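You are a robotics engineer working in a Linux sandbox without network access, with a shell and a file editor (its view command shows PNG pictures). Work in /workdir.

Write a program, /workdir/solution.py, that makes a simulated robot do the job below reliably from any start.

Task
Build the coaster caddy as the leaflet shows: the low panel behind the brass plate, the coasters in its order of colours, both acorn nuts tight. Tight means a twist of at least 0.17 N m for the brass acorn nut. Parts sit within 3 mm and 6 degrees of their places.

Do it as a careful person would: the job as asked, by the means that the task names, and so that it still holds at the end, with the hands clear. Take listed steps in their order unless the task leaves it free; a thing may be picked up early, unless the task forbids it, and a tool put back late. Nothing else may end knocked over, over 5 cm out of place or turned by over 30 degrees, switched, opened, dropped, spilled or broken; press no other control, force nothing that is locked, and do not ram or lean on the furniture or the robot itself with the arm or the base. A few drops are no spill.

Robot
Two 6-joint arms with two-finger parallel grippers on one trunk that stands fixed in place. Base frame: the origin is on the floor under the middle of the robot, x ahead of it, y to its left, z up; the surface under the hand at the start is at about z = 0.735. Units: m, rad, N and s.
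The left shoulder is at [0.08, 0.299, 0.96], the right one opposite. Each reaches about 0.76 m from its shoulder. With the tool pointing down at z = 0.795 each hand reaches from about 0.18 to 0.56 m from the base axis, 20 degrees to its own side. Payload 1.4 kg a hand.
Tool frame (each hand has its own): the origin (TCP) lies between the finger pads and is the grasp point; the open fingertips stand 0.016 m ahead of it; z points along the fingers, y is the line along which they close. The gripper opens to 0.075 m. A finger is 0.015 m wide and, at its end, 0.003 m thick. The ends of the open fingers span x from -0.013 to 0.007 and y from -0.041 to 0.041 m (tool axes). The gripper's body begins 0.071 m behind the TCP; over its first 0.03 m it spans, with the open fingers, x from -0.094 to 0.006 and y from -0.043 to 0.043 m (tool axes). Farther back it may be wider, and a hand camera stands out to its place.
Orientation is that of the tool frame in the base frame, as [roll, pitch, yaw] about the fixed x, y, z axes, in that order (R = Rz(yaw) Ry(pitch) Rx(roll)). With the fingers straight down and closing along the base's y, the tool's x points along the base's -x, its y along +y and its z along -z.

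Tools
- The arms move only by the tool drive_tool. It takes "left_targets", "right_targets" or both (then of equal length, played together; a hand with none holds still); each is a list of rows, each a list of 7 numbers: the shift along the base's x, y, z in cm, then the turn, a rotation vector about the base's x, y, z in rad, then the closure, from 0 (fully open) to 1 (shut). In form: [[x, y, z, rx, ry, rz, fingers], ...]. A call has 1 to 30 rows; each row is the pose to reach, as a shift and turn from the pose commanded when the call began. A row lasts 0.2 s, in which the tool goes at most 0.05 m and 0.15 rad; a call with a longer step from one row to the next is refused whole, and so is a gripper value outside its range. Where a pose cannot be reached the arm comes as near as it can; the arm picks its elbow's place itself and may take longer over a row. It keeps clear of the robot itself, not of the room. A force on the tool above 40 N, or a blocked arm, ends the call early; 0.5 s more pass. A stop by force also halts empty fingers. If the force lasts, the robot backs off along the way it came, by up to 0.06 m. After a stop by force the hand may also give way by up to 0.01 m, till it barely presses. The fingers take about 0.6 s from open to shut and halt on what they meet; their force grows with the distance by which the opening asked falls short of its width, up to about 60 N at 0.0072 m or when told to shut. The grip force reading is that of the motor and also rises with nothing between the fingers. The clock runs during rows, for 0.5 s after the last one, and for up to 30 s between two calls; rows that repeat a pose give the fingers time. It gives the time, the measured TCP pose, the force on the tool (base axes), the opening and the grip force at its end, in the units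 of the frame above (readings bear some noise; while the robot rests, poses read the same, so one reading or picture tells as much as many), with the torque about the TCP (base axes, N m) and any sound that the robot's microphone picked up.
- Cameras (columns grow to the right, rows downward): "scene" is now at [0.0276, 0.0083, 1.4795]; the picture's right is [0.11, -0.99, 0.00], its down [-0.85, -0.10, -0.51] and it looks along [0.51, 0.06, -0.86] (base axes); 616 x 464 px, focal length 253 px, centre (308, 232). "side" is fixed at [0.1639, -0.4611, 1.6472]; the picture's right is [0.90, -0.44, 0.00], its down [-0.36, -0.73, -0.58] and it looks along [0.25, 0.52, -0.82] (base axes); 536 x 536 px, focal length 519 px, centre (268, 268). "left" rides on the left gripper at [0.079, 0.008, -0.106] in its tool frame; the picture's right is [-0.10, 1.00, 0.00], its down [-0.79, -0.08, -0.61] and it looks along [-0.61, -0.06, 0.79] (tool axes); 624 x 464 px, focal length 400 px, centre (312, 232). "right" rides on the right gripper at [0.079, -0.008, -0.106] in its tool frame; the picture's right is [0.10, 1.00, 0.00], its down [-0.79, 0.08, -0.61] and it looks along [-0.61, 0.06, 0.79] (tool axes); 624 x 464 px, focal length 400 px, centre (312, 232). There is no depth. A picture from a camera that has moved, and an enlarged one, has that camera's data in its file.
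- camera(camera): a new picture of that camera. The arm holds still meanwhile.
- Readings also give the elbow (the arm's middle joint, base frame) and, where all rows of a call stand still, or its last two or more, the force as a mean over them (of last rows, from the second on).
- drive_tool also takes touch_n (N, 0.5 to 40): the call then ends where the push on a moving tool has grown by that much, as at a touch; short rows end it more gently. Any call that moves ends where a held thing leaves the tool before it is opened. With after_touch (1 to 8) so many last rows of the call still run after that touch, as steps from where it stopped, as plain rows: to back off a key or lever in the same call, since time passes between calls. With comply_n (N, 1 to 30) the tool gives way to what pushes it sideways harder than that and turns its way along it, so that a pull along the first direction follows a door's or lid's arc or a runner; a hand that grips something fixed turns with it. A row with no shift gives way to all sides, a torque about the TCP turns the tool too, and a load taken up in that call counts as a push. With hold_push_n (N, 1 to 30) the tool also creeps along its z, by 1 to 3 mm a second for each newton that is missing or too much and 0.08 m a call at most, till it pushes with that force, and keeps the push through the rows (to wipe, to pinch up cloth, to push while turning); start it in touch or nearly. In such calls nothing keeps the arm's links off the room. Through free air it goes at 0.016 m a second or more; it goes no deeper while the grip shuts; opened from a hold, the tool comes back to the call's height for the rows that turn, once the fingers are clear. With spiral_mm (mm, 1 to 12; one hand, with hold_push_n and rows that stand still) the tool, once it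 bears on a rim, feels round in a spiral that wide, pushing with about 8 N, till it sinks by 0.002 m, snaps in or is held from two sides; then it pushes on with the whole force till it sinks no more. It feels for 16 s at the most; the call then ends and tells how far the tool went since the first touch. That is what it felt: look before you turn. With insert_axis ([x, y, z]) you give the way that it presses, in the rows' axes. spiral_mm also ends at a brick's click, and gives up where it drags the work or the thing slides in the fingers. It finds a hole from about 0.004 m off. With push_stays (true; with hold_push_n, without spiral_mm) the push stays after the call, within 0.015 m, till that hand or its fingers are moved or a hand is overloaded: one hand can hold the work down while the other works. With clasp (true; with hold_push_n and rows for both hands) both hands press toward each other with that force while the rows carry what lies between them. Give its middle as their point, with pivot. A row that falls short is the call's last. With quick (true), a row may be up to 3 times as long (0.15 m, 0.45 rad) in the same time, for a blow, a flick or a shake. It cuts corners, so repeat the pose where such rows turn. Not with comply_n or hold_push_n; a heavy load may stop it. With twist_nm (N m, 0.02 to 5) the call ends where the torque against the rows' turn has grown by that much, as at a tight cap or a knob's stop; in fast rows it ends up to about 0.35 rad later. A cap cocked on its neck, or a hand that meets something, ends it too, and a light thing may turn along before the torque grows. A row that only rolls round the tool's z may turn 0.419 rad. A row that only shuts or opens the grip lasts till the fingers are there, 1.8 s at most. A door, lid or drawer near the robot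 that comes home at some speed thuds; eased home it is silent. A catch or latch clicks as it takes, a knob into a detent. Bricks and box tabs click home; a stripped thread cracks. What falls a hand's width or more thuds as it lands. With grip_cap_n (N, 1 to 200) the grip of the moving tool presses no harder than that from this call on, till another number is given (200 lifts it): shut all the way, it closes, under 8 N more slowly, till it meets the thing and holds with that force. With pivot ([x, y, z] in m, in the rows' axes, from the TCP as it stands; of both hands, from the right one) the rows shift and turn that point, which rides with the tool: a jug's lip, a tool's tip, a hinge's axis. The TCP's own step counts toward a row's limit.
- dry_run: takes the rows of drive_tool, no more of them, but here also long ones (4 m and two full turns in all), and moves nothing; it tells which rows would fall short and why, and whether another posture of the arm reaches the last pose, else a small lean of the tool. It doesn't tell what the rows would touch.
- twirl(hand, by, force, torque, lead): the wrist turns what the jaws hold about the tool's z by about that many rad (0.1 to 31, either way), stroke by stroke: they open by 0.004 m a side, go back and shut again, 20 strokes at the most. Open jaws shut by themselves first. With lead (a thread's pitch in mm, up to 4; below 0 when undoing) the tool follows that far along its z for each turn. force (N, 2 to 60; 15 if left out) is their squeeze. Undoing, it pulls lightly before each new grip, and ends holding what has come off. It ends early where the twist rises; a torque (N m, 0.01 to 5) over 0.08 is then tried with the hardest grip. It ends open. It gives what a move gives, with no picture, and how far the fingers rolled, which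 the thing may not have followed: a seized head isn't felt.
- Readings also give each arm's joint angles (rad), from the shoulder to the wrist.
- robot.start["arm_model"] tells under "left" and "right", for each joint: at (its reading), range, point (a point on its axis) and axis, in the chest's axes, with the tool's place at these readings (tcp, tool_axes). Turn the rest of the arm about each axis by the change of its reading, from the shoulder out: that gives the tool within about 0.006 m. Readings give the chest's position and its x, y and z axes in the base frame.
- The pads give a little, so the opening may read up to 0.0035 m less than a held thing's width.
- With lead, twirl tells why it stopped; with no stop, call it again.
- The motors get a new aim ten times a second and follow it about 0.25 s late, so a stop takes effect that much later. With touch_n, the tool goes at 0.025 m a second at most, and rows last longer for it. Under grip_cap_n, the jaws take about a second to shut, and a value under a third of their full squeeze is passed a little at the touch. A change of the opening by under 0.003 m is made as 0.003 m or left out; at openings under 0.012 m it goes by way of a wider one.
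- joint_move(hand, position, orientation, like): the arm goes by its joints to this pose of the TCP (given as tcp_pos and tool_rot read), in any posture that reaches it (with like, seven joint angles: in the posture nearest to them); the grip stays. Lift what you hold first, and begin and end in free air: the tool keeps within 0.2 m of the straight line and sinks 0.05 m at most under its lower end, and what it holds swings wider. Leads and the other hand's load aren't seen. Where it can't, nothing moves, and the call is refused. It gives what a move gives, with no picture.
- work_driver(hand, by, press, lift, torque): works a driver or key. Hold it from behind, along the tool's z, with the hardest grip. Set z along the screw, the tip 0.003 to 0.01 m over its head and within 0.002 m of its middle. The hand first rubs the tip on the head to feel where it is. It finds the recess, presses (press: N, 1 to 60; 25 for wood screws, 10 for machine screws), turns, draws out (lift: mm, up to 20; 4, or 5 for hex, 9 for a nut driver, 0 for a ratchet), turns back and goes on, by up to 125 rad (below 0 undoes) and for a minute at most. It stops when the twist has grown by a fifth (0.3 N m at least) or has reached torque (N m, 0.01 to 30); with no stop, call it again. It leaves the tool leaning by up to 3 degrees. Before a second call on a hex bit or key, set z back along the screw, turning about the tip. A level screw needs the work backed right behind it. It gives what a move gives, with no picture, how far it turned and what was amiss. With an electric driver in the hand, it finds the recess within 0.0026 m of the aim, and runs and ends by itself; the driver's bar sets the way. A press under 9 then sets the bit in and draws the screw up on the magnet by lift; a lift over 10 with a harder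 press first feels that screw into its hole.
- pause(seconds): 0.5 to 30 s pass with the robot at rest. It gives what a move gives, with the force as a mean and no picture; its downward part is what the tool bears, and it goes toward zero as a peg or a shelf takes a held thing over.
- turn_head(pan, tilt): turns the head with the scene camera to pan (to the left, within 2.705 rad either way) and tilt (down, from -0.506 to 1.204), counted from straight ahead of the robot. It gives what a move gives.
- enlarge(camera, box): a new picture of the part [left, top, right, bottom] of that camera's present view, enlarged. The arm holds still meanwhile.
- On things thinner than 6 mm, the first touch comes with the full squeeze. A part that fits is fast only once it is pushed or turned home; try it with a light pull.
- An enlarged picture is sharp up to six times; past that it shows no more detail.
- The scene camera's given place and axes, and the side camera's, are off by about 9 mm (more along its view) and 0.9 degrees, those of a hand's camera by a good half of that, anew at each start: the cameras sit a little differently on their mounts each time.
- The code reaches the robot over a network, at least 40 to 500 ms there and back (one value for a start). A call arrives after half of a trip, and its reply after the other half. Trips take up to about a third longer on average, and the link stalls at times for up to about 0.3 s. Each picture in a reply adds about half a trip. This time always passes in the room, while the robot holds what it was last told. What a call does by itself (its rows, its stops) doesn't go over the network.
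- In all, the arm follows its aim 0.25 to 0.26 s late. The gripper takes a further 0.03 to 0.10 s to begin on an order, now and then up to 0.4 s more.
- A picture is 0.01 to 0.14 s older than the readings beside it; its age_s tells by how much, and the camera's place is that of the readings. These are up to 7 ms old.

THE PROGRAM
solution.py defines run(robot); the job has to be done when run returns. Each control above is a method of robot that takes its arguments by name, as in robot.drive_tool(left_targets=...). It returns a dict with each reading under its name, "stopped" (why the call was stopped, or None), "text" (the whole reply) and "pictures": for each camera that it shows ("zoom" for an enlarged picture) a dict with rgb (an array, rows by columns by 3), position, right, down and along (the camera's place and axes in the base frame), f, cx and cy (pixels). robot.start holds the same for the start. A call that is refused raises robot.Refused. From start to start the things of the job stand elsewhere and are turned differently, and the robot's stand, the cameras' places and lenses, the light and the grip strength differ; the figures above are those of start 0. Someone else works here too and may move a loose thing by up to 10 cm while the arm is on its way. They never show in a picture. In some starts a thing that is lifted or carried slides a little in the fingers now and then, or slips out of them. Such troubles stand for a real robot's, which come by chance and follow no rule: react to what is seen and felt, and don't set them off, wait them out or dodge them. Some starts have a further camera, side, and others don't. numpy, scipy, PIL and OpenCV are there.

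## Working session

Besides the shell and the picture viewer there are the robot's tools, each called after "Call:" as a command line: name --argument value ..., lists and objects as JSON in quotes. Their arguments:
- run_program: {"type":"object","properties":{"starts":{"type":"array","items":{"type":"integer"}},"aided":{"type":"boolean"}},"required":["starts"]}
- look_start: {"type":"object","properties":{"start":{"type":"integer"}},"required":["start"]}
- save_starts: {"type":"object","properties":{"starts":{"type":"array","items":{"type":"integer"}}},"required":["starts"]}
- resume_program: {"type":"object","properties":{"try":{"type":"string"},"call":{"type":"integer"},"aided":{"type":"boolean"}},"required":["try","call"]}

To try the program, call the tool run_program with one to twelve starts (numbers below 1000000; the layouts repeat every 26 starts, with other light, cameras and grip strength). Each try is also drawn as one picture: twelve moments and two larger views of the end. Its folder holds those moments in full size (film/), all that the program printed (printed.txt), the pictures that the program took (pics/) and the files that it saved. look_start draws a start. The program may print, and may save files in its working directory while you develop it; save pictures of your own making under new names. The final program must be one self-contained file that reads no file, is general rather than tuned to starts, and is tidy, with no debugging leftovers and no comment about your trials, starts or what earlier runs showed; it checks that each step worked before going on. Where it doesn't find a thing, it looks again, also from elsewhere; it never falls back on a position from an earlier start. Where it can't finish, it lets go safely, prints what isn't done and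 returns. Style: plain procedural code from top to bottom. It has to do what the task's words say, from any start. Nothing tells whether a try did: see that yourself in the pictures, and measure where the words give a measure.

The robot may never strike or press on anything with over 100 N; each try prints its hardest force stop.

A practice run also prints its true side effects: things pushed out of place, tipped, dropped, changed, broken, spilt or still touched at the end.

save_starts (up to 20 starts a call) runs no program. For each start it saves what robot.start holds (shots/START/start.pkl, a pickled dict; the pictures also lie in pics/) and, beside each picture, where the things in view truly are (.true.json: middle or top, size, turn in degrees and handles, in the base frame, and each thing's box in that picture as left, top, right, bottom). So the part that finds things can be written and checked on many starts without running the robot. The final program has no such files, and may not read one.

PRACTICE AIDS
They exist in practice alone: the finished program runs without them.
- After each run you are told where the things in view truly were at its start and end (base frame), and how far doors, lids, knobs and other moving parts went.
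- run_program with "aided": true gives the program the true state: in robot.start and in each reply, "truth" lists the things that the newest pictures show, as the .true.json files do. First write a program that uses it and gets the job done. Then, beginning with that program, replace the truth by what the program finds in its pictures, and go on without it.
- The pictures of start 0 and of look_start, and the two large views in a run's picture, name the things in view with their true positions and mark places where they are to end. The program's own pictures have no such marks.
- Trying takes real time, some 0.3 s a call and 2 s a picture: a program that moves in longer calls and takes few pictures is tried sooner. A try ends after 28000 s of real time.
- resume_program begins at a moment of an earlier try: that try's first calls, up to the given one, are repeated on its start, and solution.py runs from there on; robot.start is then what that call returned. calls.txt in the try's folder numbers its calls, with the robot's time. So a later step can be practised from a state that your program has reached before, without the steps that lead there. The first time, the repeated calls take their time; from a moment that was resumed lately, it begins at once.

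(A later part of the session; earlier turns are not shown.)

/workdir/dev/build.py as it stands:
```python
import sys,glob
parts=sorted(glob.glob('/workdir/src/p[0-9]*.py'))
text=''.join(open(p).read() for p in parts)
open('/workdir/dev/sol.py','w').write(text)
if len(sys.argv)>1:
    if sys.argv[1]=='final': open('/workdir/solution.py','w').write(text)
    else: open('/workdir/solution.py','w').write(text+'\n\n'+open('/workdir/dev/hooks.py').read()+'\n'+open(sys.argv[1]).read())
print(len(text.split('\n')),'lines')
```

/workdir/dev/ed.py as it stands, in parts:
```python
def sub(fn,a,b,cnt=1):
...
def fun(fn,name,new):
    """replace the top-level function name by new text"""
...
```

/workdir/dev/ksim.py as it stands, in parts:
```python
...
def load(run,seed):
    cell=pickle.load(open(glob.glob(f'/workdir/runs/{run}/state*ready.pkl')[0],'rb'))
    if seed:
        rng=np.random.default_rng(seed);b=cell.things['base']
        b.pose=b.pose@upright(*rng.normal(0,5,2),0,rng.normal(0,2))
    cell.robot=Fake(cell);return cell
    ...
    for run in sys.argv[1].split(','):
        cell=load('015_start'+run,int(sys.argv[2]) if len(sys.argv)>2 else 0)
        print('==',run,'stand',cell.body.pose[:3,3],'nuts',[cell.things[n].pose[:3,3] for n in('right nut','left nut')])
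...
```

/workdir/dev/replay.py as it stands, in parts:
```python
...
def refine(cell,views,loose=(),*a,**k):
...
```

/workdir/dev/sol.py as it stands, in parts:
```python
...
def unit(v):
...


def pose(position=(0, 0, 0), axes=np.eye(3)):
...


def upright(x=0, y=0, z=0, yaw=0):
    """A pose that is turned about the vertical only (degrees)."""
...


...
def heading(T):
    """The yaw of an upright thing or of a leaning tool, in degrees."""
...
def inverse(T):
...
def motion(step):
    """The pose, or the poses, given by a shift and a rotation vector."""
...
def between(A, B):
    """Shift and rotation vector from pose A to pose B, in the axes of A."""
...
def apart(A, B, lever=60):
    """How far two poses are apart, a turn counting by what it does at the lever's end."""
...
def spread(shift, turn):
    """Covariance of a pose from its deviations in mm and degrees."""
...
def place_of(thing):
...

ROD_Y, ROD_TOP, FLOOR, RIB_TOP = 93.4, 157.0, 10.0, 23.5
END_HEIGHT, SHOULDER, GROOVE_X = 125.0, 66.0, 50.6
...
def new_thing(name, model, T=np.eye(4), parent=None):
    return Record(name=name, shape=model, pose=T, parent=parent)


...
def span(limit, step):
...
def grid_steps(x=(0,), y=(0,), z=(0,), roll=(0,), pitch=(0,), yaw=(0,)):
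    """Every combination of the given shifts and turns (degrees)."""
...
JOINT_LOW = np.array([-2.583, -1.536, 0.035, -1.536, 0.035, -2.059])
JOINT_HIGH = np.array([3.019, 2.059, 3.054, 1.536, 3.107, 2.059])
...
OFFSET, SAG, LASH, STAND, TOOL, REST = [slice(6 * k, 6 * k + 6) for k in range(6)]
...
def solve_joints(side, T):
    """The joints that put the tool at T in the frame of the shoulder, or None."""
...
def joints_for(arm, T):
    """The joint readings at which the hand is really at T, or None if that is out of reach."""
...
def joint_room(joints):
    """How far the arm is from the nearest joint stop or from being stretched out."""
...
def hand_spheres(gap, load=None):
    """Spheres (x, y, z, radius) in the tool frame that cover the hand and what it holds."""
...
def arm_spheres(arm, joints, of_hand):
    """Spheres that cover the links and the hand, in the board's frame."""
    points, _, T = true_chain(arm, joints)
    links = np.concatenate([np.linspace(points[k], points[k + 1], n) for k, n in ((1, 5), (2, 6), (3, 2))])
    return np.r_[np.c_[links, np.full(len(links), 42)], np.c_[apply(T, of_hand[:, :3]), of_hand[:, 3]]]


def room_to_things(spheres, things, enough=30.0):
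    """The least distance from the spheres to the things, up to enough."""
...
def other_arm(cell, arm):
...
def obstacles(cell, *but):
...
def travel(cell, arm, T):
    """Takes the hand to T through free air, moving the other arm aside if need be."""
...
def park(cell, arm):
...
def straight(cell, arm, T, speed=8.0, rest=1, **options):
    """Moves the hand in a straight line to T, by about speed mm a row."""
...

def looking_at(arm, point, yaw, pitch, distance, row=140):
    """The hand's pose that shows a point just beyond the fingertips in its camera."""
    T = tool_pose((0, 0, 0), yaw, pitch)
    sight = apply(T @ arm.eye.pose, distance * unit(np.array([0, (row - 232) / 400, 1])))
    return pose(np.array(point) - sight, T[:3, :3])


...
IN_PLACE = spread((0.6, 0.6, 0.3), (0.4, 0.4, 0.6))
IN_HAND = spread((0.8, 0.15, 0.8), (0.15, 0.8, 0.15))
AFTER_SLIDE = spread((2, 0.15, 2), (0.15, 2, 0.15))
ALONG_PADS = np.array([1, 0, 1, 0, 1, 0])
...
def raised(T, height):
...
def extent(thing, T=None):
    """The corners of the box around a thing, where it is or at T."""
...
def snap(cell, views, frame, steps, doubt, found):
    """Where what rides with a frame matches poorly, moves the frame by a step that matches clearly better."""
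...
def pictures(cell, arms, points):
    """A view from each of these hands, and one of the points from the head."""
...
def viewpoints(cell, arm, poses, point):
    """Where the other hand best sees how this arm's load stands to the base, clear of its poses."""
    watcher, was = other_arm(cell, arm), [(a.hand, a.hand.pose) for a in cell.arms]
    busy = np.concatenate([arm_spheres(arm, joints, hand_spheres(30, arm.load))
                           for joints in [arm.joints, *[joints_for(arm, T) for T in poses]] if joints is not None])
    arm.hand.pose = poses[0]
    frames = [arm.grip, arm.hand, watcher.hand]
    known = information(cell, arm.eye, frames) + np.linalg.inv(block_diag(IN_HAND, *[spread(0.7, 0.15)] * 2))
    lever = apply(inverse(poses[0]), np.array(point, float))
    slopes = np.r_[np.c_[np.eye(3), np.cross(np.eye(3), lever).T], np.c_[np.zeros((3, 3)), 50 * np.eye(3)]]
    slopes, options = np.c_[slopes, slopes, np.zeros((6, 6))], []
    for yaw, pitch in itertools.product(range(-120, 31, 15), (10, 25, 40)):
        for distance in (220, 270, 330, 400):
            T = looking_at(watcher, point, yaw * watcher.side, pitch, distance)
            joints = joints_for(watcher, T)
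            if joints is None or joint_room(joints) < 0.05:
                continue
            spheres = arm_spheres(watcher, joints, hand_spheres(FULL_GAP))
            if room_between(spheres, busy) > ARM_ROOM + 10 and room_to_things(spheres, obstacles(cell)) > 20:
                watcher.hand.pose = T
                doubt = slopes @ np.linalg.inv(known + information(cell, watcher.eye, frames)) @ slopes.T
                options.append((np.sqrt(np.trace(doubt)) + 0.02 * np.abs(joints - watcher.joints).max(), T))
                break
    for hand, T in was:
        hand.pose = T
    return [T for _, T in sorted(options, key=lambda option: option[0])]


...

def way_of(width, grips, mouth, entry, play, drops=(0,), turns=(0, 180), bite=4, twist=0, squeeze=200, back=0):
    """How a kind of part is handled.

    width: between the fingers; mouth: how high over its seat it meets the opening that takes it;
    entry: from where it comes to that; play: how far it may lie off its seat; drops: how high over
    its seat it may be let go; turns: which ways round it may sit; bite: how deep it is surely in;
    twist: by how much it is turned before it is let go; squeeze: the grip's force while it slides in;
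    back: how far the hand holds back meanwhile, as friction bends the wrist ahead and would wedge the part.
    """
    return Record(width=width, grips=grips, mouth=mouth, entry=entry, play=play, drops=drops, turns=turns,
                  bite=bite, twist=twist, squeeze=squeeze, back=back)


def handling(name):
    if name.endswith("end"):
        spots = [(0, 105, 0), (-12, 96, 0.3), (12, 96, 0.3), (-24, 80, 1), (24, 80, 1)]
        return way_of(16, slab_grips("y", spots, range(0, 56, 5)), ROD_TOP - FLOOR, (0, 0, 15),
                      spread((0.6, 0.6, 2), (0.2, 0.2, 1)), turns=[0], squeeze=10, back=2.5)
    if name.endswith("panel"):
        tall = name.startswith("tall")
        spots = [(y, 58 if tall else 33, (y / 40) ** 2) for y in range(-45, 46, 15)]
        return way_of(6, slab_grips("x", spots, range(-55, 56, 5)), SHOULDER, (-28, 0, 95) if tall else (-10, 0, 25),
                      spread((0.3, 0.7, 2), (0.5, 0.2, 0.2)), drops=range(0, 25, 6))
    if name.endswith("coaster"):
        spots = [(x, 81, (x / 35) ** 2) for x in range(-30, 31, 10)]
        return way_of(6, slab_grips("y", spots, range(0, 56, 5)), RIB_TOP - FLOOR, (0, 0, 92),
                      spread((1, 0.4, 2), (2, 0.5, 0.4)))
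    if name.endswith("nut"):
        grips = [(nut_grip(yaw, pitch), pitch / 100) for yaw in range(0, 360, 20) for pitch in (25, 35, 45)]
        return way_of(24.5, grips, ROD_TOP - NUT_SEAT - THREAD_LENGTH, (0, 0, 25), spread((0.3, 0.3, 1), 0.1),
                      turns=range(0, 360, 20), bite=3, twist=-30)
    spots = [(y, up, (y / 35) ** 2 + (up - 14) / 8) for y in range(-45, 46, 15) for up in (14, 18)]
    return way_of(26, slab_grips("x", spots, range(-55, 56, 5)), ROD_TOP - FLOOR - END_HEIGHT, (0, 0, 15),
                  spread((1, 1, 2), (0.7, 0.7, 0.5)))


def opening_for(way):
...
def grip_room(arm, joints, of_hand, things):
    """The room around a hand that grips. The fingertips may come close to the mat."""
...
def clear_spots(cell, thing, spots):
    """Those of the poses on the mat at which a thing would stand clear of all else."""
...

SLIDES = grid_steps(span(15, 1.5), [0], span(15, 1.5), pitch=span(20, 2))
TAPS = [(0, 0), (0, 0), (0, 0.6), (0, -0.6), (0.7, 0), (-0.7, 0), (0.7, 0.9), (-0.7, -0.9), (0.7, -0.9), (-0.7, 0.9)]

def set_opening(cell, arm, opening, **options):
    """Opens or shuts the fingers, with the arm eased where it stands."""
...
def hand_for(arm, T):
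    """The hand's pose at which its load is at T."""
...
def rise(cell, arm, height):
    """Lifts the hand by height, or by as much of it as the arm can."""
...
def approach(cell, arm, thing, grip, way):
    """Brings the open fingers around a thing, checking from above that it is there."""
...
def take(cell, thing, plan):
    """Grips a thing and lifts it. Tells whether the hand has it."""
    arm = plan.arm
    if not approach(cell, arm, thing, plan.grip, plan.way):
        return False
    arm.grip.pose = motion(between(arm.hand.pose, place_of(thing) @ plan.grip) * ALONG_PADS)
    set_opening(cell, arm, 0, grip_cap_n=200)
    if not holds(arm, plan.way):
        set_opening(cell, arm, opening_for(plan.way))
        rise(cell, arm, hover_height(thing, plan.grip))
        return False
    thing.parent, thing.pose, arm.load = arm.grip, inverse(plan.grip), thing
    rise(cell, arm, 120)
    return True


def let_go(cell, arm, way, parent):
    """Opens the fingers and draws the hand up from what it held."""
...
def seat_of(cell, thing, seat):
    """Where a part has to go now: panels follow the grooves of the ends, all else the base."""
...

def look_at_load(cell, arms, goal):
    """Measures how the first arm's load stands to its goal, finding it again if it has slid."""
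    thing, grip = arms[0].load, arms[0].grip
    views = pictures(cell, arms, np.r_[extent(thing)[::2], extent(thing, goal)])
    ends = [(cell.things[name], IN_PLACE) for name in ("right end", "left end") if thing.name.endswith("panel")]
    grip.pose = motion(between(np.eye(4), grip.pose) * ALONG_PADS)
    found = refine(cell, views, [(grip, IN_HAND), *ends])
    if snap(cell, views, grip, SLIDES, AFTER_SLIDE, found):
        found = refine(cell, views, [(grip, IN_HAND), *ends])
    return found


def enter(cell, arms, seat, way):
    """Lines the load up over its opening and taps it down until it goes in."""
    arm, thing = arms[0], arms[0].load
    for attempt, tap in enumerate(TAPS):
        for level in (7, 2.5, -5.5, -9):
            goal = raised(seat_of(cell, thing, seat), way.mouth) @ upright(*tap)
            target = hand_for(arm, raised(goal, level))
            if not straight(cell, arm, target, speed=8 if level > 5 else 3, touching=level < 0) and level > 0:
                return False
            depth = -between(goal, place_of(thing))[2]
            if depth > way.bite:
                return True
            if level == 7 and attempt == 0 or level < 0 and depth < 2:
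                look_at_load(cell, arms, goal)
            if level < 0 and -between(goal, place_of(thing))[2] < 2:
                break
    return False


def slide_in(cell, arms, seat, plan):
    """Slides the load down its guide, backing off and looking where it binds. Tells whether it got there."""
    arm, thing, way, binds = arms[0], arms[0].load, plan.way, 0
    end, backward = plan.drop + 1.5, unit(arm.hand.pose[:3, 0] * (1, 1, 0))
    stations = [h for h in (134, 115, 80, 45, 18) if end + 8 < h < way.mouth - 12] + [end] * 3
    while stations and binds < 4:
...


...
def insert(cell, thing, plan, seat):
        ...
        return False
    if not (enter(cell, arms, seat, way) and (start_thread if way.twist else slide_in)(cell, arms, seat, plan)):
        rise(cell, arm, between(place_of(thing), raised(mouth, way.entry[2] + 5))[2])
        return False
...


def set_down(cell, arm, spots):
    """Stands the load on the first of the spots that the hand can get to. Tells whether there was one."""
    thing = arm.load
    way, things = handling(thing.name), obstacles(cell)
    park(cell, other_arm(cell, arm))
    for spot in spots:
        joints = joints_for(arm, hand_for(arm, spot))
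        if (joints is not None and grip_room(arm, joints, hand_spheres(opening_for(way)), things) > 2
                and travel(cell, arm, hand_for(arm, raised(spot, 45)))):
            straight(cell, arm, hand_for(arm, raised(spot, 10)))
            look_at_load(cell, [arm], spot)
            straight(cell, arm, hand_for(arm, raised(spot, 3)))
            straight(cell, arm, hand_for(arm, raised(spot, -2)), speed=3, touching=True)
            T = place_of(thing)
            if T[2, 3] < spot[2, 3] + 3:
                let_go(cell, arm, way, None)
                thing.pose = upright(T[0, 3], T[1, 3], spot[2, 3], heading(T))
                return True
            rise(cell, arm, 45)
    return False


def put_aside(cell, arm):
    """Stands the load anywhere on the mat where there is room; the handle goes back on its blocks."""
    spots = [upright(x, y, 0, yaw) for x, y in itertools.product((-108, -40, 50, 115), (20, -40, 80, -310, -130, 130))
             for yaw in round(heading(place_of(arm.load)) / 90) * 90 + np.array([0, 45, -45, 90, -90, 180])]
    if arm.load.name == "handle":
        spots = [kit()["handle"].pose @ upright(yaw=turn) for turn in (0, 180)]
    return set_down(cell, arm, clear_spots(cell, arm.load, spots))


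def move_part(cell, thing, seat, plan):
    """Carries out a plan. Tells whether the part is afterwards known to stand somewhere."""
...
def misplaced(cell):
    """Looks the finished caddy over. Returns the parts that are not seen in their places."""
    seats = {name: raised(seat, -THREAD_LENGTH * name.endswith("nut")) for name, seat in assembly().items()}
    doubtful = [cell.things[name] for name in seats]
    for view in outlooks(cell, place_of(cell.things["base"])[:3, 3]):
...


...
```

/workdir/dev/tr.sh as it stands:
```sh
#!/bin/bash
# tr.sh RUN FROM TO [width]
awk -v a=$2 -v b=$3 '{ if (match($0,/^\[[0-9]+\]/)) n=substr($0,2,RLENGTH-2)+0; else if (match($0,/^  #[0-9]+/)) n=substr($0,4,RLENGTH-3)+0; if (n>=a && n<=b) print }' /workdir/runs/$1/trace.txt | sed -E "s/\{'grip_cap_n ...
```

```bash
cd /workdir/dev; cp -r ../src ../old/src016; cat > ch1.py <<'E'
from ed import *
sub('p1','ROD_Y, ROD_TOP, FLOOR, RIB_TOP = 93.4, 157.0, 10.0, 23.5','ROD_Y, ROD_TOP, ROD_STEP, FLOOR, RIB_TOP = 93.4, 157.0, 144.0, 10.0, 23.5')
sub('p7','SLIDES = grid_steps(span(15, 1.5), [0], span(15, 1.5), pitch=span(20, 2))\n','SLIDES = grid_steps(span(13.5, 1.5), [0], np.arange(-13.5, 37, 1.5), pitch=span(20, 2))  # z is downward\n')
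sub('p7','''    thing.parent, thing.pose, arm.load = arm.grip, inverse(plan.grip), thing
    rise(cell, arm, 120)
    return True
''','''    start, thing.parent, thing.pose, arm.load = place_of(thing), arm.grip, inverse(plan.grip), thing
    rise(cell, arm, 120)
    look_at_load(cell, [arm], place_of(thing))
    return np.linalg.norm(arm.grip.pose[:3, 3]) < 12 or not (stood_free and set_down(cell, arm, [start]))
''')
sub('p7','''    arm = plan.arm
    if not approach(''','''    arm, stood_free = plan.arm, thing.parent is None
    if not approach(''')
sub('p7','"""Grips a thing and lifts it. Tells whether the hand has it."""','"""Grips a thing and lifts it; if it slides far in the fingers, puts it back. Tells whether the hand has it."""')
fun('p7','look_at_load','''
def look_at_load(cell, arms, goal):
    """Measures how the first arm's load stands to its goal, finding it again if it has slid."""
    thing, grip = arms[0].load, arms[0].grip
    views = pictures(cell, arms, np.r_[extent(thing)[::2], extent(thing, goal)])
    ends = [(cell.things[name], IN_PLACE) for name in ("right end", "left end") if thing.name.endswith("panel")]
    grip.pose = motion(between(np.eye(4), grip.pose) * ALONG_PADS)
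    found = refine(cell, views, [(grip, IN_HAND), *ends])
    down = unit(-place_of(grip)[2, :3] * (1, 0, 1))
    slides = np.c_[SLIDES[:, :3] @ [np.cross((0, 1, 0), down), (0, 1, 0), down], SLIDES[:, 3:]]
    if snap(cell, views, grip, slides, AFTER_SLIDE, found):
        found = refine(cell, views, [(grip, IN_HAND), *ends])
    return found
''')
sub('p7','''def enter(cell, arms, seat, way):
    """Lines the load up over its opening and taps it down until it goes in."""
    arm, thing = arms[0], arms[0].load
''','''def enter(cell, arms, seat, plan):
    """Lines the load up over its opening and taps it down until it goes in."""
    arm, thing, way = arms[0], arms[0].load, plan.way
''')
sub('p7','''def slide_in(''','''def pass_step(cell, arms, seat, plan):
    """Taps the load past the step under a rod's thread, on which it may come to stand."""
    arm, thing = arms[0], arms[0].load
    for attempt, tap in enumerate(TAPS):
        goal = raised(seat_of(cell, thing, seat), ROD_STEP - seat[2, 3]) @ upright(*tap)
        if attempt:
            straight(cell, arm, hand_for(arm, raised(goal, 6)), speed=3)
            look_at_load(cell, arms, goal)
        straight(cell, arm, hand_for(arm, raised(goal, 3)), speed=3)
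        straight(cell, arm, hand_for(arm, raised(goal, -12)), speed=3, touching=True)
        if between(goal, place_of(thing))[2] < -5:
            look_at_load(cell, arms, goal)
            if between(goal, place_of(thing))[2] < -6.5:
                return True
    return False


def slide_in(''')
sub('p7','for h in (134, 115, 80, 45, 18) if','for h in (110, 80, 45, 18) if')
sub('p7','''    if not (enter(cell, arms, seat, way) and (start_thread if way.twist else slide_in)(cell, arms, seat, plan)):
''','''    stages = [enter, *[pass_step] * way.on_rod, start_thread if way.twist else slide_in]
    if not all(stage(cell, arms, seat, plan) for stage in stages):
        set_opening(cell, arm, 0, grip_cap_n=200)
''')
fun('p7','set_down','''
def set_down(cell, arm, spots):
    """Stands the load on the first of the spots that the hand can get to. Tells whether there was one."""
    thing = arm.load
    way, things = handling(thing.name), obstacles(cell)
    park(cell, other_arm(cell, arm))
    for spot in spots:
        joints = joints_for(arm, hand_for(arm, raised(spot, 3)))
        if (joints is not None and grip_room(arm, joints, hand_spheres(opening_for(way)), things) > 1
                and travel(cell, arm, hand_for(arm, raised(spot, 50)))):
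            straight(cell, arm, hand_for(arm, raised(spot, 25)))
            look_at_load(cell, [arm], spot)
            straight(cell, arm, hand_for(arm, raised(spot, 18)))
            straight(cell, arm, hand_for(arm, raised(spot, -3)), speed=3, touching=True)
            T = place_of(thing)
            if T[2, 3] < spot[2, 3] + 3:
                let_go(cell, arm, way, None)
                thing.pose = upright(T[0, 3], T[1, 3], spot[2, 3], heading(T))
                return True
            rise(cell, arm, 50)
    return False
''')
fun('p7','put_aside','''
def put_aside(cell, arm):
    """Stands the load back in its holder, or else anywhere on the mat where there is room."""
    thing = arm.load
    spots = [upright(x, y, 0, yaw) for x, y in itertools.product((-108, -40, 50, 115), (20, -40, 80, -310, -130, 130))
             for yaw in round(heading(place_of(thing)) / 90) * 90 + np.array([0, 45, -45, 90, -90, 180])]
    homes = [] if thing.name.endswith("nut") else [thing.home @ upright(yaw=turn) for turn in (0, 180)]
    homes.sort(key=lambda home: apart(home, place_of(thing), 1000))
    return set_down(cell, arm, homes + clear_spots(cell, thing, spots))
''')
sub('p1','return Record(name=name, shape=model, pose=T, parent=parent)','return Record(name=name, shape=model, pose=T, home=T, parent=parent)')
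sub('p6','def way_of(width, grips, mouth, entry, play, drops=(0,), turns=(0, 180), bite=4, twist=0, squeeze=200, back=0):','''def way_of(width, grips, mouth, entry, play, drops=(0,), turns=(0, 180), bite=4, twist=0, on_rod=False,
           squeeze=200, back=0):''')
sub('p6','''    twist: by how much it is turned before it is let go; squeeze: the grip's force while it slides in;
    back: how far the hand holds back meanwhile, as friction bends the wrist ahead and would wedge the part.''','''    twist: by how much it is turned before it is let go; on_rod: whether it slides down over a rod;
    squeeze: the grip's force while it slides in; back: how far the hand holds back meanwhile, as
    friction bends the wrist ahead and would wedge the part.''')
sub('p6','bite=bite, twist=twist, squeeze','bite=bite, twist=twist, on_rod=on_rod, squeeze')
sub('p6','turns=[0], squeeze=10','turns=[0], on_rod=True, squeeze=10')
sub('p6','spread((1, 1, 2), (0.7, 0.7, 0.5)))','spread((1, 1, 2), (0.7, 0.7, 0.5)), on_rod=True)')
sub('p8','''    """Looks the finished caddy over. Returns the parts that are not seen in their places."""''','''    """Looks over all but the tall panel, which is hidden by now. Returns the parts not seen in their places."""''')
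sub('p8','doubtful = [cell.things[name] for name in seats]','doubtful = [cell.things[name] for name in seats if name != "tall panel"]')
E
python3 ch1.py; python3 build.py; ls ../runs/016_start76/*.pkl; grep -nE "NO WATCHER|travel failed|PLAN" ../runs/016_start76/trace.txt | cut -c1-140; cat replay.py
```

```text
1805 lines
../runs/016_start76/log.pkl
../runs/016_start76/start.pkl
../runs/016_start76/state_0038_ready.pkl
../runs/016_start76/state_0072_right_end.pkl
../runs/016_start76/state_0128_left_end.pkl
../runs/016_start76/state_0182_tall_panel.pkl
../runs/016_start76/state_0207_low_panel.pkl
../runs/016_start76/state_0229_first_black_coaster.pkl
../runs/016_start76/state_0250_second_black_coaster.pkl
../runs/016_start76/state_0270_first_green_coaster.pkl
../runs/016_start76/state_0296_second_green_coaster.pkl
../runs/016_start76/state_0320_first_burgundy_coaster.pkl
../runs/016_start76/state_0345_second_burgundy_coaster.pkl
../runs/016_start76/state_0369_handle.pkl
../runs/016_start76/state_0389_right_nut.pkl
../runs/016_start76/state_0487_tight_right_nut.pkl
../runs/016_start76/state_0507_left_nut.pkl
../runs/016_start76/state_0610_tight_left_nut.pkl
9:[15] travel failed left [-48.72 205.55 189.19]
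11:[17] travel failed left [-31.23 166.53 201.64]
30:[38] PLAN right end r at [  0.   0. 105.] yaw -0 pitch 35 goal [  0. -93.  10.] 0 cost 0.49 room 7.8 drop 0
44:[47] NO WATCHER
82:[72] PLAN left end r at [  0.   0. 105.] yaw -0 pitch 30 goal [-108.   50.    0.] 90 cost 0.45 room 8.0 drop 0
104:[87] PLAN left end l at [  0.   0. 105.] yaw 180 pitch 55 goal [ 0. 93. 10.] 180 cost 0.96 room 7.6 drop 0
156:[128] PLAN tall panel l at [ 0.  0. 58.] yaw -90 pitch 30 goal [-108.   50.    0.] 0 cost 0.44 room 8.0 drop 0
172:[140] PLAN tall panel l at [ 0.  0. 58.] yaw -90 pitch 20 goal [-108.   50.    0.] 0 cost 0.55 room 8.0 drop 0
196:[155] PLAN tall panel r at [ 0.  0. 58.] yaw 90 pitch 50 goal [50. -0. 10.] -0 cost 1.51 room 6.5 drop 0
210:[165] NO WATCHER
235:[182] PLAN low panel r at [ 0.  0. 33.] yaw 90 pitch 45 goal [-51.   0.  10.] -0 cost 1.33 room 6.2 drop 6
249:[191] NO WATCHER
272:[207] PLAN first black coaster r at [-10.   0.  81.] yaw -0 pitch 35 goal [ -1. -13.  10.] -0 cost 0.95 room 6.8 drop 0
286:[216] NO WATCHER
306:[229] PLAN second black coaster r at [-30.   0.  81.] yaw -0 pitch 55 goal [-1. 13. 10.] -0 cost 1.71 room 8.0 drop 0
320:[238] NO WATCHER
338:[250] PLAN first green coaster r at [-10.   0.  81.] yaw -0 pitch 40 goal [ -1. -39.  10.] -0 cost 1.35 room 5.7 drop 0
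350:[258] NO WATCHER
368:[270] PLAN second green coaster l at [-30.   0.  81.] yaw -0 pitch 55 goal [-1. 39. 10.] -0 cost 2.04 room 5.4 drop 0
401:[296] PLAN first burgundy coaster r at [-30.   0.  81.] yaw -0 pitch 55 goal [ -1. -65.  10.] -0 cost 2.04 room 5.2 drop 0
417:[307] NO WATCHER
437:[320] PLAN second burgundy coaster l at [-20.   0.  81.] yaw -0 pitch 55 goal [-1. 65. 10.] -0 cost 1.98 room 4.2 drop 0
468:[345] PLAN handle r at [ 0.  0. 14.] yaw -90 pitch -20 goal [ -1.  -0. 135.] -0 cost 0.47 room 8.0 drop 0
483:[356] NO WATCHER
503:[369] PLAN right nut r at [-4.  3. 19.] yaw -40 pitch 25 goal [ -1. -94. 153.] 40 cost 0.58 room 7.8 drop 0
515:[377] NO WATCHER
635:[487] PLAN left nut r at [-5.  4. 18.] yaw -40 pitch 35 goal [  1.  94. 153.] 80 cost 0.86 room 7.0 drop 0
647:[495] NO WATCHER
780:[617] travel failed left [-138.18  -56.77  194.96]
"""python3 replay.py RUN : replays a run's own program on its logged replies and dumps every look to /tmp/looks/RUN"""
import sys,os,pickle,glob,json,importlib.util,numpy as np,cv2,copy
run=sys.argv[1];D=f'/workdir/runs/{run}';out=f'/tmp/looks/{run}';os.makedirs(out,exist_ok=True);os.chdir(out)
L=pickle.load(open(D+'/log.pkl','rb'))
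files=[f for f in sorted(glob.glob(D+'/pics/*.png'),key=lambda f:int(os.path.basename(f).split('_')[0])) if not os.path.basename(f).startswith('000')]
def pic(f):
    j=json.load(open(f[:-4]+'.json'));j['rgb']=cv2.imread(f)[...,::-1];return j
import re
TXT={int(m.group(1)):m.group(2) for m in re.finditer(r'^  #(\d+) (.*)$',open(D+'/trace.txt').read(),re.M)}
class Refused(Exception):pass
class R:
    def __init__(s): s.start=pickle.load(open(D+'/start.pkl','rb')) if os.path.exists(D+'/start.pkl') else pickle.load(open(f'/workdir/shots/{run.split("start")[1]}/start.pkl','rb'));s.k=0;s.Refused=Refused
    def __getattr__(s,name):
        def call(**kw):
            n,nm,k,r=L[s.k];s.k+=1;assert nm==name,(n,nm,name)
            r=dict(r,text=TXT.get(n,''))
            if name in('camera','enlarge'):
                key='zoom' if name=='enlarge' else kw['camera']
                while not files[0].endswith(key+'.png'): files.pop(0)
                r['pictures']={key:pic(files.pop(0))}
            return r
        return call
spec=importlib.util.spec_from_file_location('old',D+'/solution.py');m=importlib.util.module_from_spec(spec);spec.loader.exec_module(m)
rf=m.refine
def refine(cell,views,loose=(),*a,**k):
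    r=cell.robot;cell.robot=None
    pickle.dump((cell,views,loose,m._G.thing,m._G.seat),open(f'{out}/l{m._P.n:04d}.pkl','wb'));cell.robot=r
    return rf(cell,views,loose,*a,**k)
m.refine=refine
m.run(R())
```

```bash
cd /workdir/dev; export OMP_NUM_THREADS=1; cat > w1.py <<'E'
import sys,pickle,glob,collections
from sol import *
np.set_printoptions(precision=1,suppress=True,linewidth=200)
cell=pickle.load(open('../runs/016_start76/state_0207_low_panel.pkl','rb'))
for t in cell.things.values(): t.home=t.pose
print(cell.body.pose[:3,3]); 
L,R=cell.arms
print(np.degrees(L.errors[OFFSET]),np.degrees(R.errors[OFFSET]))
point=np.array([0,-13,23.])
for pitch in (-5,10,25,40,55,70):
  row=''
  for yaw in range(-135,31,15):
    c=''
    for d in (220,270,330,400,470):
        T=looking_at(L,point,yaw,pitch,d)
        real=solve_joints(1,inverse(L.stand)@T)
        j=joints_for(L,T)
        if real is None: c+='.'
        elif j is None or joint_room(j)<.05:
            k=np.argmin(np.minimum(real-JOINT_LOW,JOINT_HIGH-real)); c+=str(k)
        else: c+='#'
    row+=c+' '
  print('%3d'%pitch,row)
E
python3 w1.py
```

```text
[-511.4  147.5 -744. ]
[-0.3  0.2 -1.9  5.7 -0.8 -1.7] [ 0.   0.4 -0.4 -1.4 -0.   0.9]
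 -5 ..... ..... ..... ..... ..... ..... ..... ..... ..... ..... ..... ..... 
 10 ..... ..... ..... ..... ..... ..... ..... ..... ..... ..... ..... ..... 
 25 ..... ..... ..... ..... ..### .#### .#### .#### ..### ..... ..... ..... 
 40 ..... ..... ..... ##### ##### ##### ##### ##### ##### ##### ..... ..... 
 55 ..... ..... ..... ##### ##### ##### ##### ##### ##### ##### ..... ..... 
 70 ..... ..... #.... ##### ##### ###33 ##333 ####3 ##### ##### ..... ..... 
```

```bash
cd /workdir/dev; export OMP_NUM_THREADS=1; python3 - <<'E'
from ed import *
sub('p5','''        for distance in (220, 270, 330, 400):
            T = looking_at(watcher, point, yaw * watcher.side, pitch, distance)''','''        for distance, row in ((220, 140), (270, 140), (330, 140), (400, 140), (300, 260), (380, 260), (460, 260)):
            T = looking_at(watcher, point, yaw * watcher.side, pitch, distance, row)''')
sub('/workdir/dev/ksim.py',"glob.glob(f'/workdir/runs/{run}/state*ready.pkl')[0],'rb'))","glob.glob(f'/workdir/runs/{run}/state*ready.pkl')[-1],'rb'))\n    for t in cell.things.values(): t.home=t.pose")
sub('/workdir/dev/ksim.py',"load('015_start'+run","load('0*_start'+run")
E
python3 build.py; (timeout 550 python3 ksim.py 76,58 0 > /tmp/k1.txt 2>&1 &) ; timeout 550 python3 ksim.py 69,53 0 > /tmp/k2.txt 2>&1; sleep 20; cat /tmp/k1.txt /tmp/k2.txt
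```

```text
1805 lines
== 76 stand [-511.4  147.5 -744. ] nuts [array([  -0., -309.,   -0.]), array([  68.9, -319.1,   -0. ])]
right end      t33 cpu2 arms492 r[0  0 105]y-0p35c0.5r8 views0 NO-WATCH
tall panel     t68 cpu14 arms139 l[0 0 58]y-90p30c0.4r8->[-108.  50.] down[-108.  50.] r[0 0 58]y90p50c1.4r7 views0 NO-WATCH
low panel      t29 cpu7 arms291 r[0 0 33]y90p50c1.3r5 views0 NO-WATCH
first black co t30 cpu3 arms346 r[-20  0 81]y-0p50c0.9r8 views0 NO-WATCH
second black c t27 cpu3 arms235 r[-30  0 81]y-0p55c1.7r8 views0 NO-WATCH
first green co t25 cpu3 arms324 r[-10  0 81]y-0p40c1.3r6 views0 NO-WATCH
first burgundy t38 cpu4 arms83 r[-30  0 81]y-0p55c2.0r5 views0 NO-WATCH
handle         t39 cpu8 arms103 r[0 0 14]y-90p-20c0.5r8 views0 NO-WATCH
right nut      t306 cpu11 arms500 r[-4 3 19]y-40p25c0.6r8 views0 NO-WATCH strokes r p20 m7.5 s135
left nut       t305 cpu13 arms342 r[-5 4 18]y-40p35c0.8r7 views0 NO-WATCH strokes r p35 m27.5 s135
total 1047
== 58 stand [-486.1   41.6 -744. ] nuts [array([ -15.1, -310. ,   -0. ]), array([  31.9, -300. ,   -0. ])]
total 1119
== 69 stand [-492.1   -8.5 -744. ] nuts [array([  44.9, -327. ,    0. ]), array([ -30.2, -329. ,   -0. ])]
total 1153
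== 53 stand [-455.1  -55.5 -744. ] nuts [array([  50., -310.,   -0.]), array([ -11.2, -296. ,    0. ])]
total 1080
```

```bash
cd /workdir/dev; export OMP_NUM_THREADS=1; cat > w1.py <<'E'
import sys,pickle,glob,collections
from sol import *
np.set_printoptions(precision=1,suppress=True,linewidth=200)
cell=pickle.load(open('../runs/016_start76/state_0207_low_panel.pkl','rb'))
L,R=cell.arms
point=np.array([0,-13,23.])
for yaw in (-90,-60,-30,0):
 for pitch in (25,40,55):
  for d,row in ((270,140),(400,140),(300,260),(460,260),(350,330)):
        T=looking_at(L,point,yaw,pitch,d,row)
        j=joints_for(L,T)
        if j is None or joint_room(j)<.05: continue
        sp=arm_spheres(L,j,hand_spheres(75))
        print(yaw,pitch,d,row,T[:3,3],min((round(room_to_things(sp,[t]),0),t.name) for t in obstacles(cell)))
E
python3 w1.py
```

```text
-90 25 300 260 [ 14.1 148.6  80.6] (np.float64(-3.0), 'first black coaster')
-90 25 460 260 [ 24.  295.3 143.6] (np.float64(16.0), 'robot')
-90 25 350 330 [ 22.1 212.8  43.9] (np.float64(-4.0), 'first burgundy coaster')
-90 40 270 140 [  4.6 105.9 108.6] (np.float64(-1.0), 'left end')
-90 40 400 140 [  8.9 223.6 163.8] (np.float64(16.0), 'robot')
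-90 40 300 260 [ 14.1 158.   36.8] (np.float64(-20.0), 'second burgundy coaster')
-90 40 460 260 [ 24.  316.   59.7] (np.float64(-6.0), 'surroundings')
-90 40 350 330 [ 22.1 210.5 -15.3] (np.float64(-22.0), 'surroundings')
-90 55 270 140 [  4.6 124.   74.9] (np.float64(-21.0), 'second black coaster')
-90 55 400 140 [  8.9 251.9  97.7] (np.float64(-3.0), 'surroundings')
-90 55 300 260 [ 14.1 155.7  -7.9] (np.float64(-26.0), 'first burgundy coaster')
-90 55 460 260 [ 24.  314.3 -26.7] (np.float64(-58.0), 'surroundings')
-90 55 350 330 [ 22.1 193.  -71.8] (np.float64(-47.0), 'surroundings')
-60 25 270 140 [-42.4  69.6 136.4] (np.float64(-4.0), 'left end')
-60 25 400 140 [-88.3 157.8 220.2] (np.float64(16.0), 'robot')
-60 25 300 260 [-68.6 134.   80.6] (np.float64(16.0), 'robot')
-60 25 460 260 [-133.4  266.   143.6] (np.float64(16.0), 'robot')
-60 25 350 330 [-93.8 193.6  43.9] (np.float64(16.0), 'robot')
-60 40 270 140 [-55.5  92.3 108.6] (np.float64(-7.0), 'left end')
-60 40 400 140 [-110.6  196.3  163.8] (np.float64(16.0), 'robot')
-60 40 300 260 [-73.3 142.1  36.8] (np.float64(16.0), 'robot')
-60 40 460 260 [-143.8  283.9   59.7] (np.float64(-1.0), 'surroundings')
-60 40 350 330 [-92.6 191.6 -15.3] (np.float64(-22.0), 'surroundings')
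-60 55 270 140 [-64.6 107.9  74.9] (np.float64(8.0), 'left end')
-60 55 400 140 [-124.8  220.9   97.7] (np.float64(16.0), 'robot')
-60 55 300 260 [-72.2 140.2  -7.9] (np.float64(-21.0), 'board')
-60 55 460 260 [-142.9  282.4  -26.7] (np.float64(-40.0), 'surroundings')
-60 55 350 330 [-83.9 176.4 -71.8] (np.float64(-47.0), 'surroundings')
-30 25 270 140 [-78.   37.3 136.4] (np.float64(16.0), 'robot')
-30 25 400 140 [-161.9   90.7  220.2] (np.float64(16.0), 'robot')
-30 25 300 260 [-132.9   80.    80.6] (np.float64(16.0), 'robot')
-30 25 460 260 [-255.   161.9  143.6] (np.float64(16.0), 'robot')
-30 25 350 330 [-184.5  119.    43.9] (np.float64(16.0), 'robot')
-30 40 270 140 [-100.7   50.4  108.6] (np.float64(16.0), 'robot')
-30 40 400 140 [-200.4  113.   163.8] (np.float64(16.0), 'robot')
-30 40 300 260 [-141.    84.7   36.8] (np.float64(16.0), 'robot')
-30 40 460 260 [-273.   172.3   59.7] (np.float64(-22.0), 'robot')
-30 40 350 330 [-182.5  117.9  -15.3] (np.float64(-22.0), 'surroundings')
-30 55 270 140 [-116.4   59.5   74.9] (np.float64(16.0), 'robot')
-30 55 400 140 [-225.   127.2   97.7] (np.float64(-21.0), 'robot')
-30 55 300 260 [-139.1   83.6   -7.9] (np.float64(-17.0), 'surroundings')
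-30 55 460 260 [-271.5  171.4  -26.7] (np.float64(-54.0), 'robot')
-30 55 350 330 [-167.3  109.1  -71.8] (np.float64(-36.0), 'surroundings')
0 25 300 260 [-161.6    1.1   80.6] (np.float64(16.0), 'robot')
0 25 460 260 [-308.3   11.   143.6] (np.float64(15.0), 'robot')
0 25 350 330 [-225.8    9.1   43.9] (np.float64(-3.0), 'robot')
0 40 270 140 [-118.9   -8.4  108.6] (np.float64(16.0), 'robot')
0 40 400 140 [-236.6   -4.1  163.8] (np.float64(15.0), 'robot')
0 40 300 260 [-171.     1.1   36.8] (np.float64(14.0), 'robot')
0 40 460 260 [-329.    11.    59.7] (np.float64(-22.0), 'robot')
0 40 350 330 [-223.5    9.1  -15.3] (np.float64(-39.0), 'robot')
0 55 270 140 [-137.    -8.4   74.9] (np.float64(16.0), 'robot')
0 55 400 140 [-264.9   -4.1   97.7] (np.float64(-21.0), 'robot')
0 55 300 260 [-168.7    1.1   -7.9] (np.float64(-13.0), 'surroundings')
0 55 460 260 [-327.3   11.   -26.7] (np.float64(-74.0), 'robot')
0 55 350 330 [-206.     9.1  -71.8] (np.float64(-36.0), 'surroundings')
```

```bash
cd /workdir/dev; export OMP_NUM_THREADS=1; python3 - <<'E'
from ed import *
sub('p5','''        for distance, row in ((220, 140), (270, 140), (330, 140), (400, 140), (300, 260), (380, 260), (460, 260)):
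            T = looking_at(watcher, point, yaw * watcher.side, pitch, distance, row)''','''        for distance in (220, 270, 330, 400):
            T = looking_at(watcher, point, yaw * watcher.side, pitch, distance)''')
sub('p4','''np.linspace(points[k], points[k + 1], n) for k, n in ((1, 5), (2, 6), (3, 2))])''','''np.linspace(points[k], points[k + 1], n)[1:] for k, n in ((1, 5), (2, 6), (3, 2))])''')
sub('p4','def looking_at(arm, point, yaw, pitch, distance, row=140):','def looking_at(arm, point, yaw, pitch, distance):')
sub('p4','np.array([0, (row - 232) / 400, 1])','np.array([0, -0.23, 1])')
E
python3 build.py; (timeout 550 python3 ksim.py 76,64 0 > /tmp/k1.txt 2>&1 &) ; timeout 550 python3 ksim.py 24,67 0 > /tmp/k2.txt 2>&1; sleep 20; cat /tmp/k1.txt /tmp/k2.txt; grep -h "travel failed" ../runs/016_start{64,67}/trace.txt
```

```text
1805 lines
== 76 stand [-511.4  147.5 -744. ] nuts [array([  -0., -309.,   -0.]), array([  68.9, -319.1,   -0. ])]
left end       t83 cpu12 arms93 r[0  0 105]y-0p30c0.4r8->[-108.  50.] down[-108.  50.] l[0  0 105]y180p55c1.1r7 views2
total 1168
== 64 stand [-503.8   78.9 -744. ] nuts [array([  49.9, -310. ,   -0. ]), array([   4.9, -296. ,   -0. ])]
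total 1157
== 24 stand [-490.2  146.2 -744. ] nuts [array([  -0.1, -309. ,    0. ]), array([  68.9, -319.2,   -0. ])]
left end       t81 cpu11 arms115 r[0  0 105]y-0p30c0.4r8->[-108.  50.] down[-108.  50.] l[0  0 105]y180p55c1.1r7 views2
second green c t35 cpu3 arms98 l[-30  0 81]y-0p55c1.8r7 views2
second burgund t37 cpu5 arms109 l[-30  0 81]y-0p55c1.9r6 views2
right nut      t327 cpu11 arms94 r[-4 3 19]y-40p25c0.6r8 views2 strokes r p20 m7.5 s135
total 1160
== 67 stand [-498.5   88.  -744. ] nuts [array([ -17.1, -324.9,    0. ]), array([  49.9, -310. ,    0. ])]
total 1140
[10] travel failed left [ 12.09 178.82 187.27]
[12] travel failed left [-41.85 210.85 190.62]
[14] travel failed left [-23.14 163.43 203.65]
[724] travel failed left [-134.74  -51.15  199.2 ]
[14] travel failed left [-43.54 204.52 175.6 ]
[16] travel failed left [-28.87 160.66 188.5 ]
[675] travel failed left [-129.96  -53.    184.65]
```

```bash
cd /workdir/dev; export OMP_NUM_THREADS=1; timeout 500 python3 replay.py 016_start62 2>&1 | tail -3; ls /tmp/looks/016_start62/l*.pkl | head -20; ./tr.sh 016_start62 38 56 150; cat t11.py
```

```text
Stopped: the right end could neither be fitted nor put down.
Not done: right end, left end, tall panel, low panel, first black coaster, second black coaster, first green coaster, second green coaster, first burgundy coaster, second burgundy coaster, handle, right nut, left nut
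/tmp/looks/016_start62/l0034.pkl
/tmp/looks/016_start62/l0035.pkl
/tmp/looks/016_start62/l0036.pkl
/tmp/looks/016_start62/l0037.pkl
/tmp/looks/016_start62/l0040.pkl
/tmp/looks/016_start62/l0050.pkl
/tmp/looks/016_start62/l0055.pkl
/tmp/looks/016_start62/l0064.pkl
/tmp/looks/016_start62/l0071.pkl
/tmp/looks/016_start62/log.pkl
 #38 t102.9 r18 F[0.7, 0.2, 1.3] Mz-0.03 gap 25.1 0.0 
[40] look board:127/0.91 base:120/0.82 right end:144/0.89 rel base [-0.2 0.11 0.02]
 #41 t105.7 r3 F[-2.2, 0.9, -1.1] Mz0.02 gap 25.1 0.0 
[41] -> err [0.52 0.04 0.57 0.03 0.01 0.01]
 #42 t107.6 r6 F[0.1, 0.4, 1.1] Mz0.04 gap 25.1 0.1 
[42] -> err [-1.55 0.01 -0.74 0.03 -0.02 0.01]
 #43 t108.7 r2 F[-0.7, -0.9, 0.7] Mz-0.03 gap 25.1 0.1 
[43] -> err [1.23 -0.23 0.16 0.09 -0.03 0. ]
 #44 t110.2 r3 F[0.9, -0.2, 0.7] Mz-0.02 gap 15.6 50.2 
 #45 t113.1 r11 F[0.5, 0.4, -2.7] Mz-0.03 gap 15.2 49.9 
[45] -> err [3.14 0.07 1.46 -0.02 0.86 -0.02]
[45] TAKE right end True
 #46 t116.0 r10 F[-0.7, -1.6, -2.0] Mz-0.01 gap 15.2 50.0 
 #47 t122.7 l27 F[-1.1, 0.3, -0.7] Mz0.02 gap 74.9 0.0 
[50] look board:228/0.96 base:149/0.85 right end:185/0.18 rel [0.77 -6.76 166.73 -1.38 -0.21 -0.07] base [-0.07 0.15 -0.04] grip [-1.05 0.19 0.6 0.07 
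[50] INSERT right end False [0.77 -6.76 166.73 -1.38 -0.21 -0.07]
 #51 t128.0 r3 F[-1.1, -2.2, -1.8] Mz0.01 gap 15.2 49.9 
 #52 t129.6 l3 F[-1.3, 0.7, -0.6] Mz-0.04 gap 74.9 0.2 
[55] look board:228/0.96 base:147/0.86 right end:187/0.13 rel [0.61 -6.59 167.14 -1.36 -0.2 -0.16] base [-0.01 0.25 -0.06] grip [-0.66 0.1 0.7 0.08 0.
[55] SNAP right grip [7.4 -0.03 15.03 0.24 2.2 -0.05]
[55] look board:227/0.96 base:143/0.85 right end:191/0.27 rel [-0.15 -7.81 151.28 -1.64 1.67 -0.43] base [-0. 0.23 -0.04] grip [7.41 -0.12 14.75 0.38 
[55] INSERT right end False [-0.15 -7.81 151.28 -1.64 1.67 -0.43]
 #56 t140.8 l26 F[1.5, 0.6, 1.1] Mz0.02 gap 74.9 0.0 
from sol import *
import pickle,glob,sys,time
np.set_printoptions(precision=1,suppress=True,linewidth=200)
def deg(d): return np.asarray(d)*np.repeat([1,180/np.pi],3)
rng=np.random.default_rng(1)
def go(fn,kick):
    cell,views,loose,thing,seat=pickle.load(open(fn,'rb'))
    arm=next((a for a in cell.arms if a.load),None)
    if arm: frame,steps,doubt,name=arm.grip,SLIDES,IN_HAND,arm.load.name
    elif loose and loose[0][0].parent is None: frame=loose[0][0];steps,doubt=leeway(frame);name=frame.name
    else: return None
    frame.pose=frame.pose@motion(kick[0 if arm else 1])
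    f=refine(cell,views,[(frame,doubt)]);sn=snap(cell,views,frame,steps,AFTER_SLIDE if arm else doubt,f)
    if sn: f=refine(cell,views,[(frame,doubt)])
    return frame.pose,f.share[name],sn,name,bool(arm),len(views)
for fn in sorted(glob.glob(f'/tmp/looks/{sys.argv[1]}/l0*.pkl')):
    a=go(fn,np.zeros((2,6)))
    if a is None: continue
    kick=[np.r_[rng.normal(0,4),0,rng.normal(0,4),0,rng.normal(0,.1),0],np.r_[rng.normal(0,4,2),0,0,0,rng.normal(0,.03)]]
    b=go(fn,kick)
    if a[2] or apart(a[0],b[0])>1: print(fn[-8:-4],a[3][:16].ljust(16),a[4:],'FALSE' if a[2] else '',f'{a[1]:.2f}','kick',deg(kick[1-a[4]])[[0,1,2,4,5]],int(b[2]),f'{b[1]:.2f}',deg(between(a[0],b[0])))
```

```bash
cd /workdir/dev; export OMP_NUM_THREADS=1; cat > t12.py <<'E'
"""large-slide test: python3 t12.py RUN [own]  -- pretends the load is believed higher than it is"""
import sol as S
from sol import *
import pickle,glob,sys,time
np.set_printoptions(precision=1,suppress=True,linewidth=200)
def deg(d): return np.asarray(d)*np.repeat([1,180/np.pi],3)
rng=np.random.default_rng(1)
own=len(sys.argv)>2
def go(fn,slide,turn):
    cell,views,loose,thing,seat=pickle.load(open(fn,'rb'))
    arm=next((a for a in cell.arms if a.load),None)
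    if not arm: return None
    if own: views=[v for v in views if v.eye is not other_arm(cell,arm).eye]
    down=unit(-place_of(arm.grip)[2,:3]*(1,0,1))
    arm.grip.pose=arm.grip.pose@inverse(motion(np.r_[down*slide,0,turn,0]))
    S.pictures=lambda *a:views
    t=time.process_time();f=look_at_load(cell,[arm],place_of(arm.load))
    return arm.grip.pose,f.share[arm.load.name],arm.load.name,len(views),time.process_time()-t
seen=set()
for fn in sorted(glob.glob(f'/tmp/looks/{sys.argv[1]}/l0*.pkl')):
    a=go(fn,0,0)
    if a is None or (a[2] in seen and '62' not in fn): continue
    seen.add(a[2]);out=''
    for s,t in ((12,.05),(22,-.08)):
        b=go(fn,s,t);out+=f' | {b[1]:.2f} {deg(between(a[0],b[0]))[[0,2,4]]} {b[4]:.0f}s'
    print(fn[-8:-4],a[2][:14].ljust(14),a[3],f'{a[1]:.2f}',deg(between(np.eye(4),a[0]))[[0,2,4]],out)
E
timeout 280 python3 t12.py 016_start62 & timeout 280 python3 t12.py 016_start62 own > /tmp/k2.txt; wait; cat /tmp/k2.txt
```

```text
0050 right end      3 0.60 [17.7 22.2 -0.1]  | 0.77 [-0.3  0.5 -0.1] 5s | 0.26 [-17.2  -1.8  11.1] 4s
0055 right end      3 0.55 [17.6 22.3 -0.1]  | 0.56 [-0.1  0.2  0. ] 5s | 0.55 [ 0.1 -0.3 -0. ] 4s
0064 right end      2 0.11 [ 6.3 15.4  0.4]  | 0.09 [ -6.5 -10.1  -1.2] 2s | 0.11 [-15.5 -16.3   6.1] 3s
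0071 right end      2 0.16 [ 0.5 27.5 -1.6]  | 0.18 [-6.6 -9.9 -1. ] 2s | 0.11 [-15.8 -14.8   3.5] 2s
0050 right end      2 0.36 [ 0.7 13.1 -1.4]  | 0.64 [16.7  4.7  0.5] 2s | 0.16 [-18.1 -28.3   6.2] 2s
0055 right end      2 0.52 [17.8 13.2 -1.7]  | 0.38 [-15.1  -3.   -3. ] 3s | 0.35 [-17.5  -1.5  -1.6] 3s
0064 right end      2 0.11 [ 6.3 15.4  0.4]  | 0.09 [ -6.5 -10.1  -1.2] 3s | 0.11 [-15.5 -16.3   6.1] 3s
0071 right end      2 0.16 [ 0.5 27.5 -1.6]  | 0.18 [-6.6 -9.9 -1. ] 2s | 0.11 [-15.8 -14.8   3.5] 1s
```

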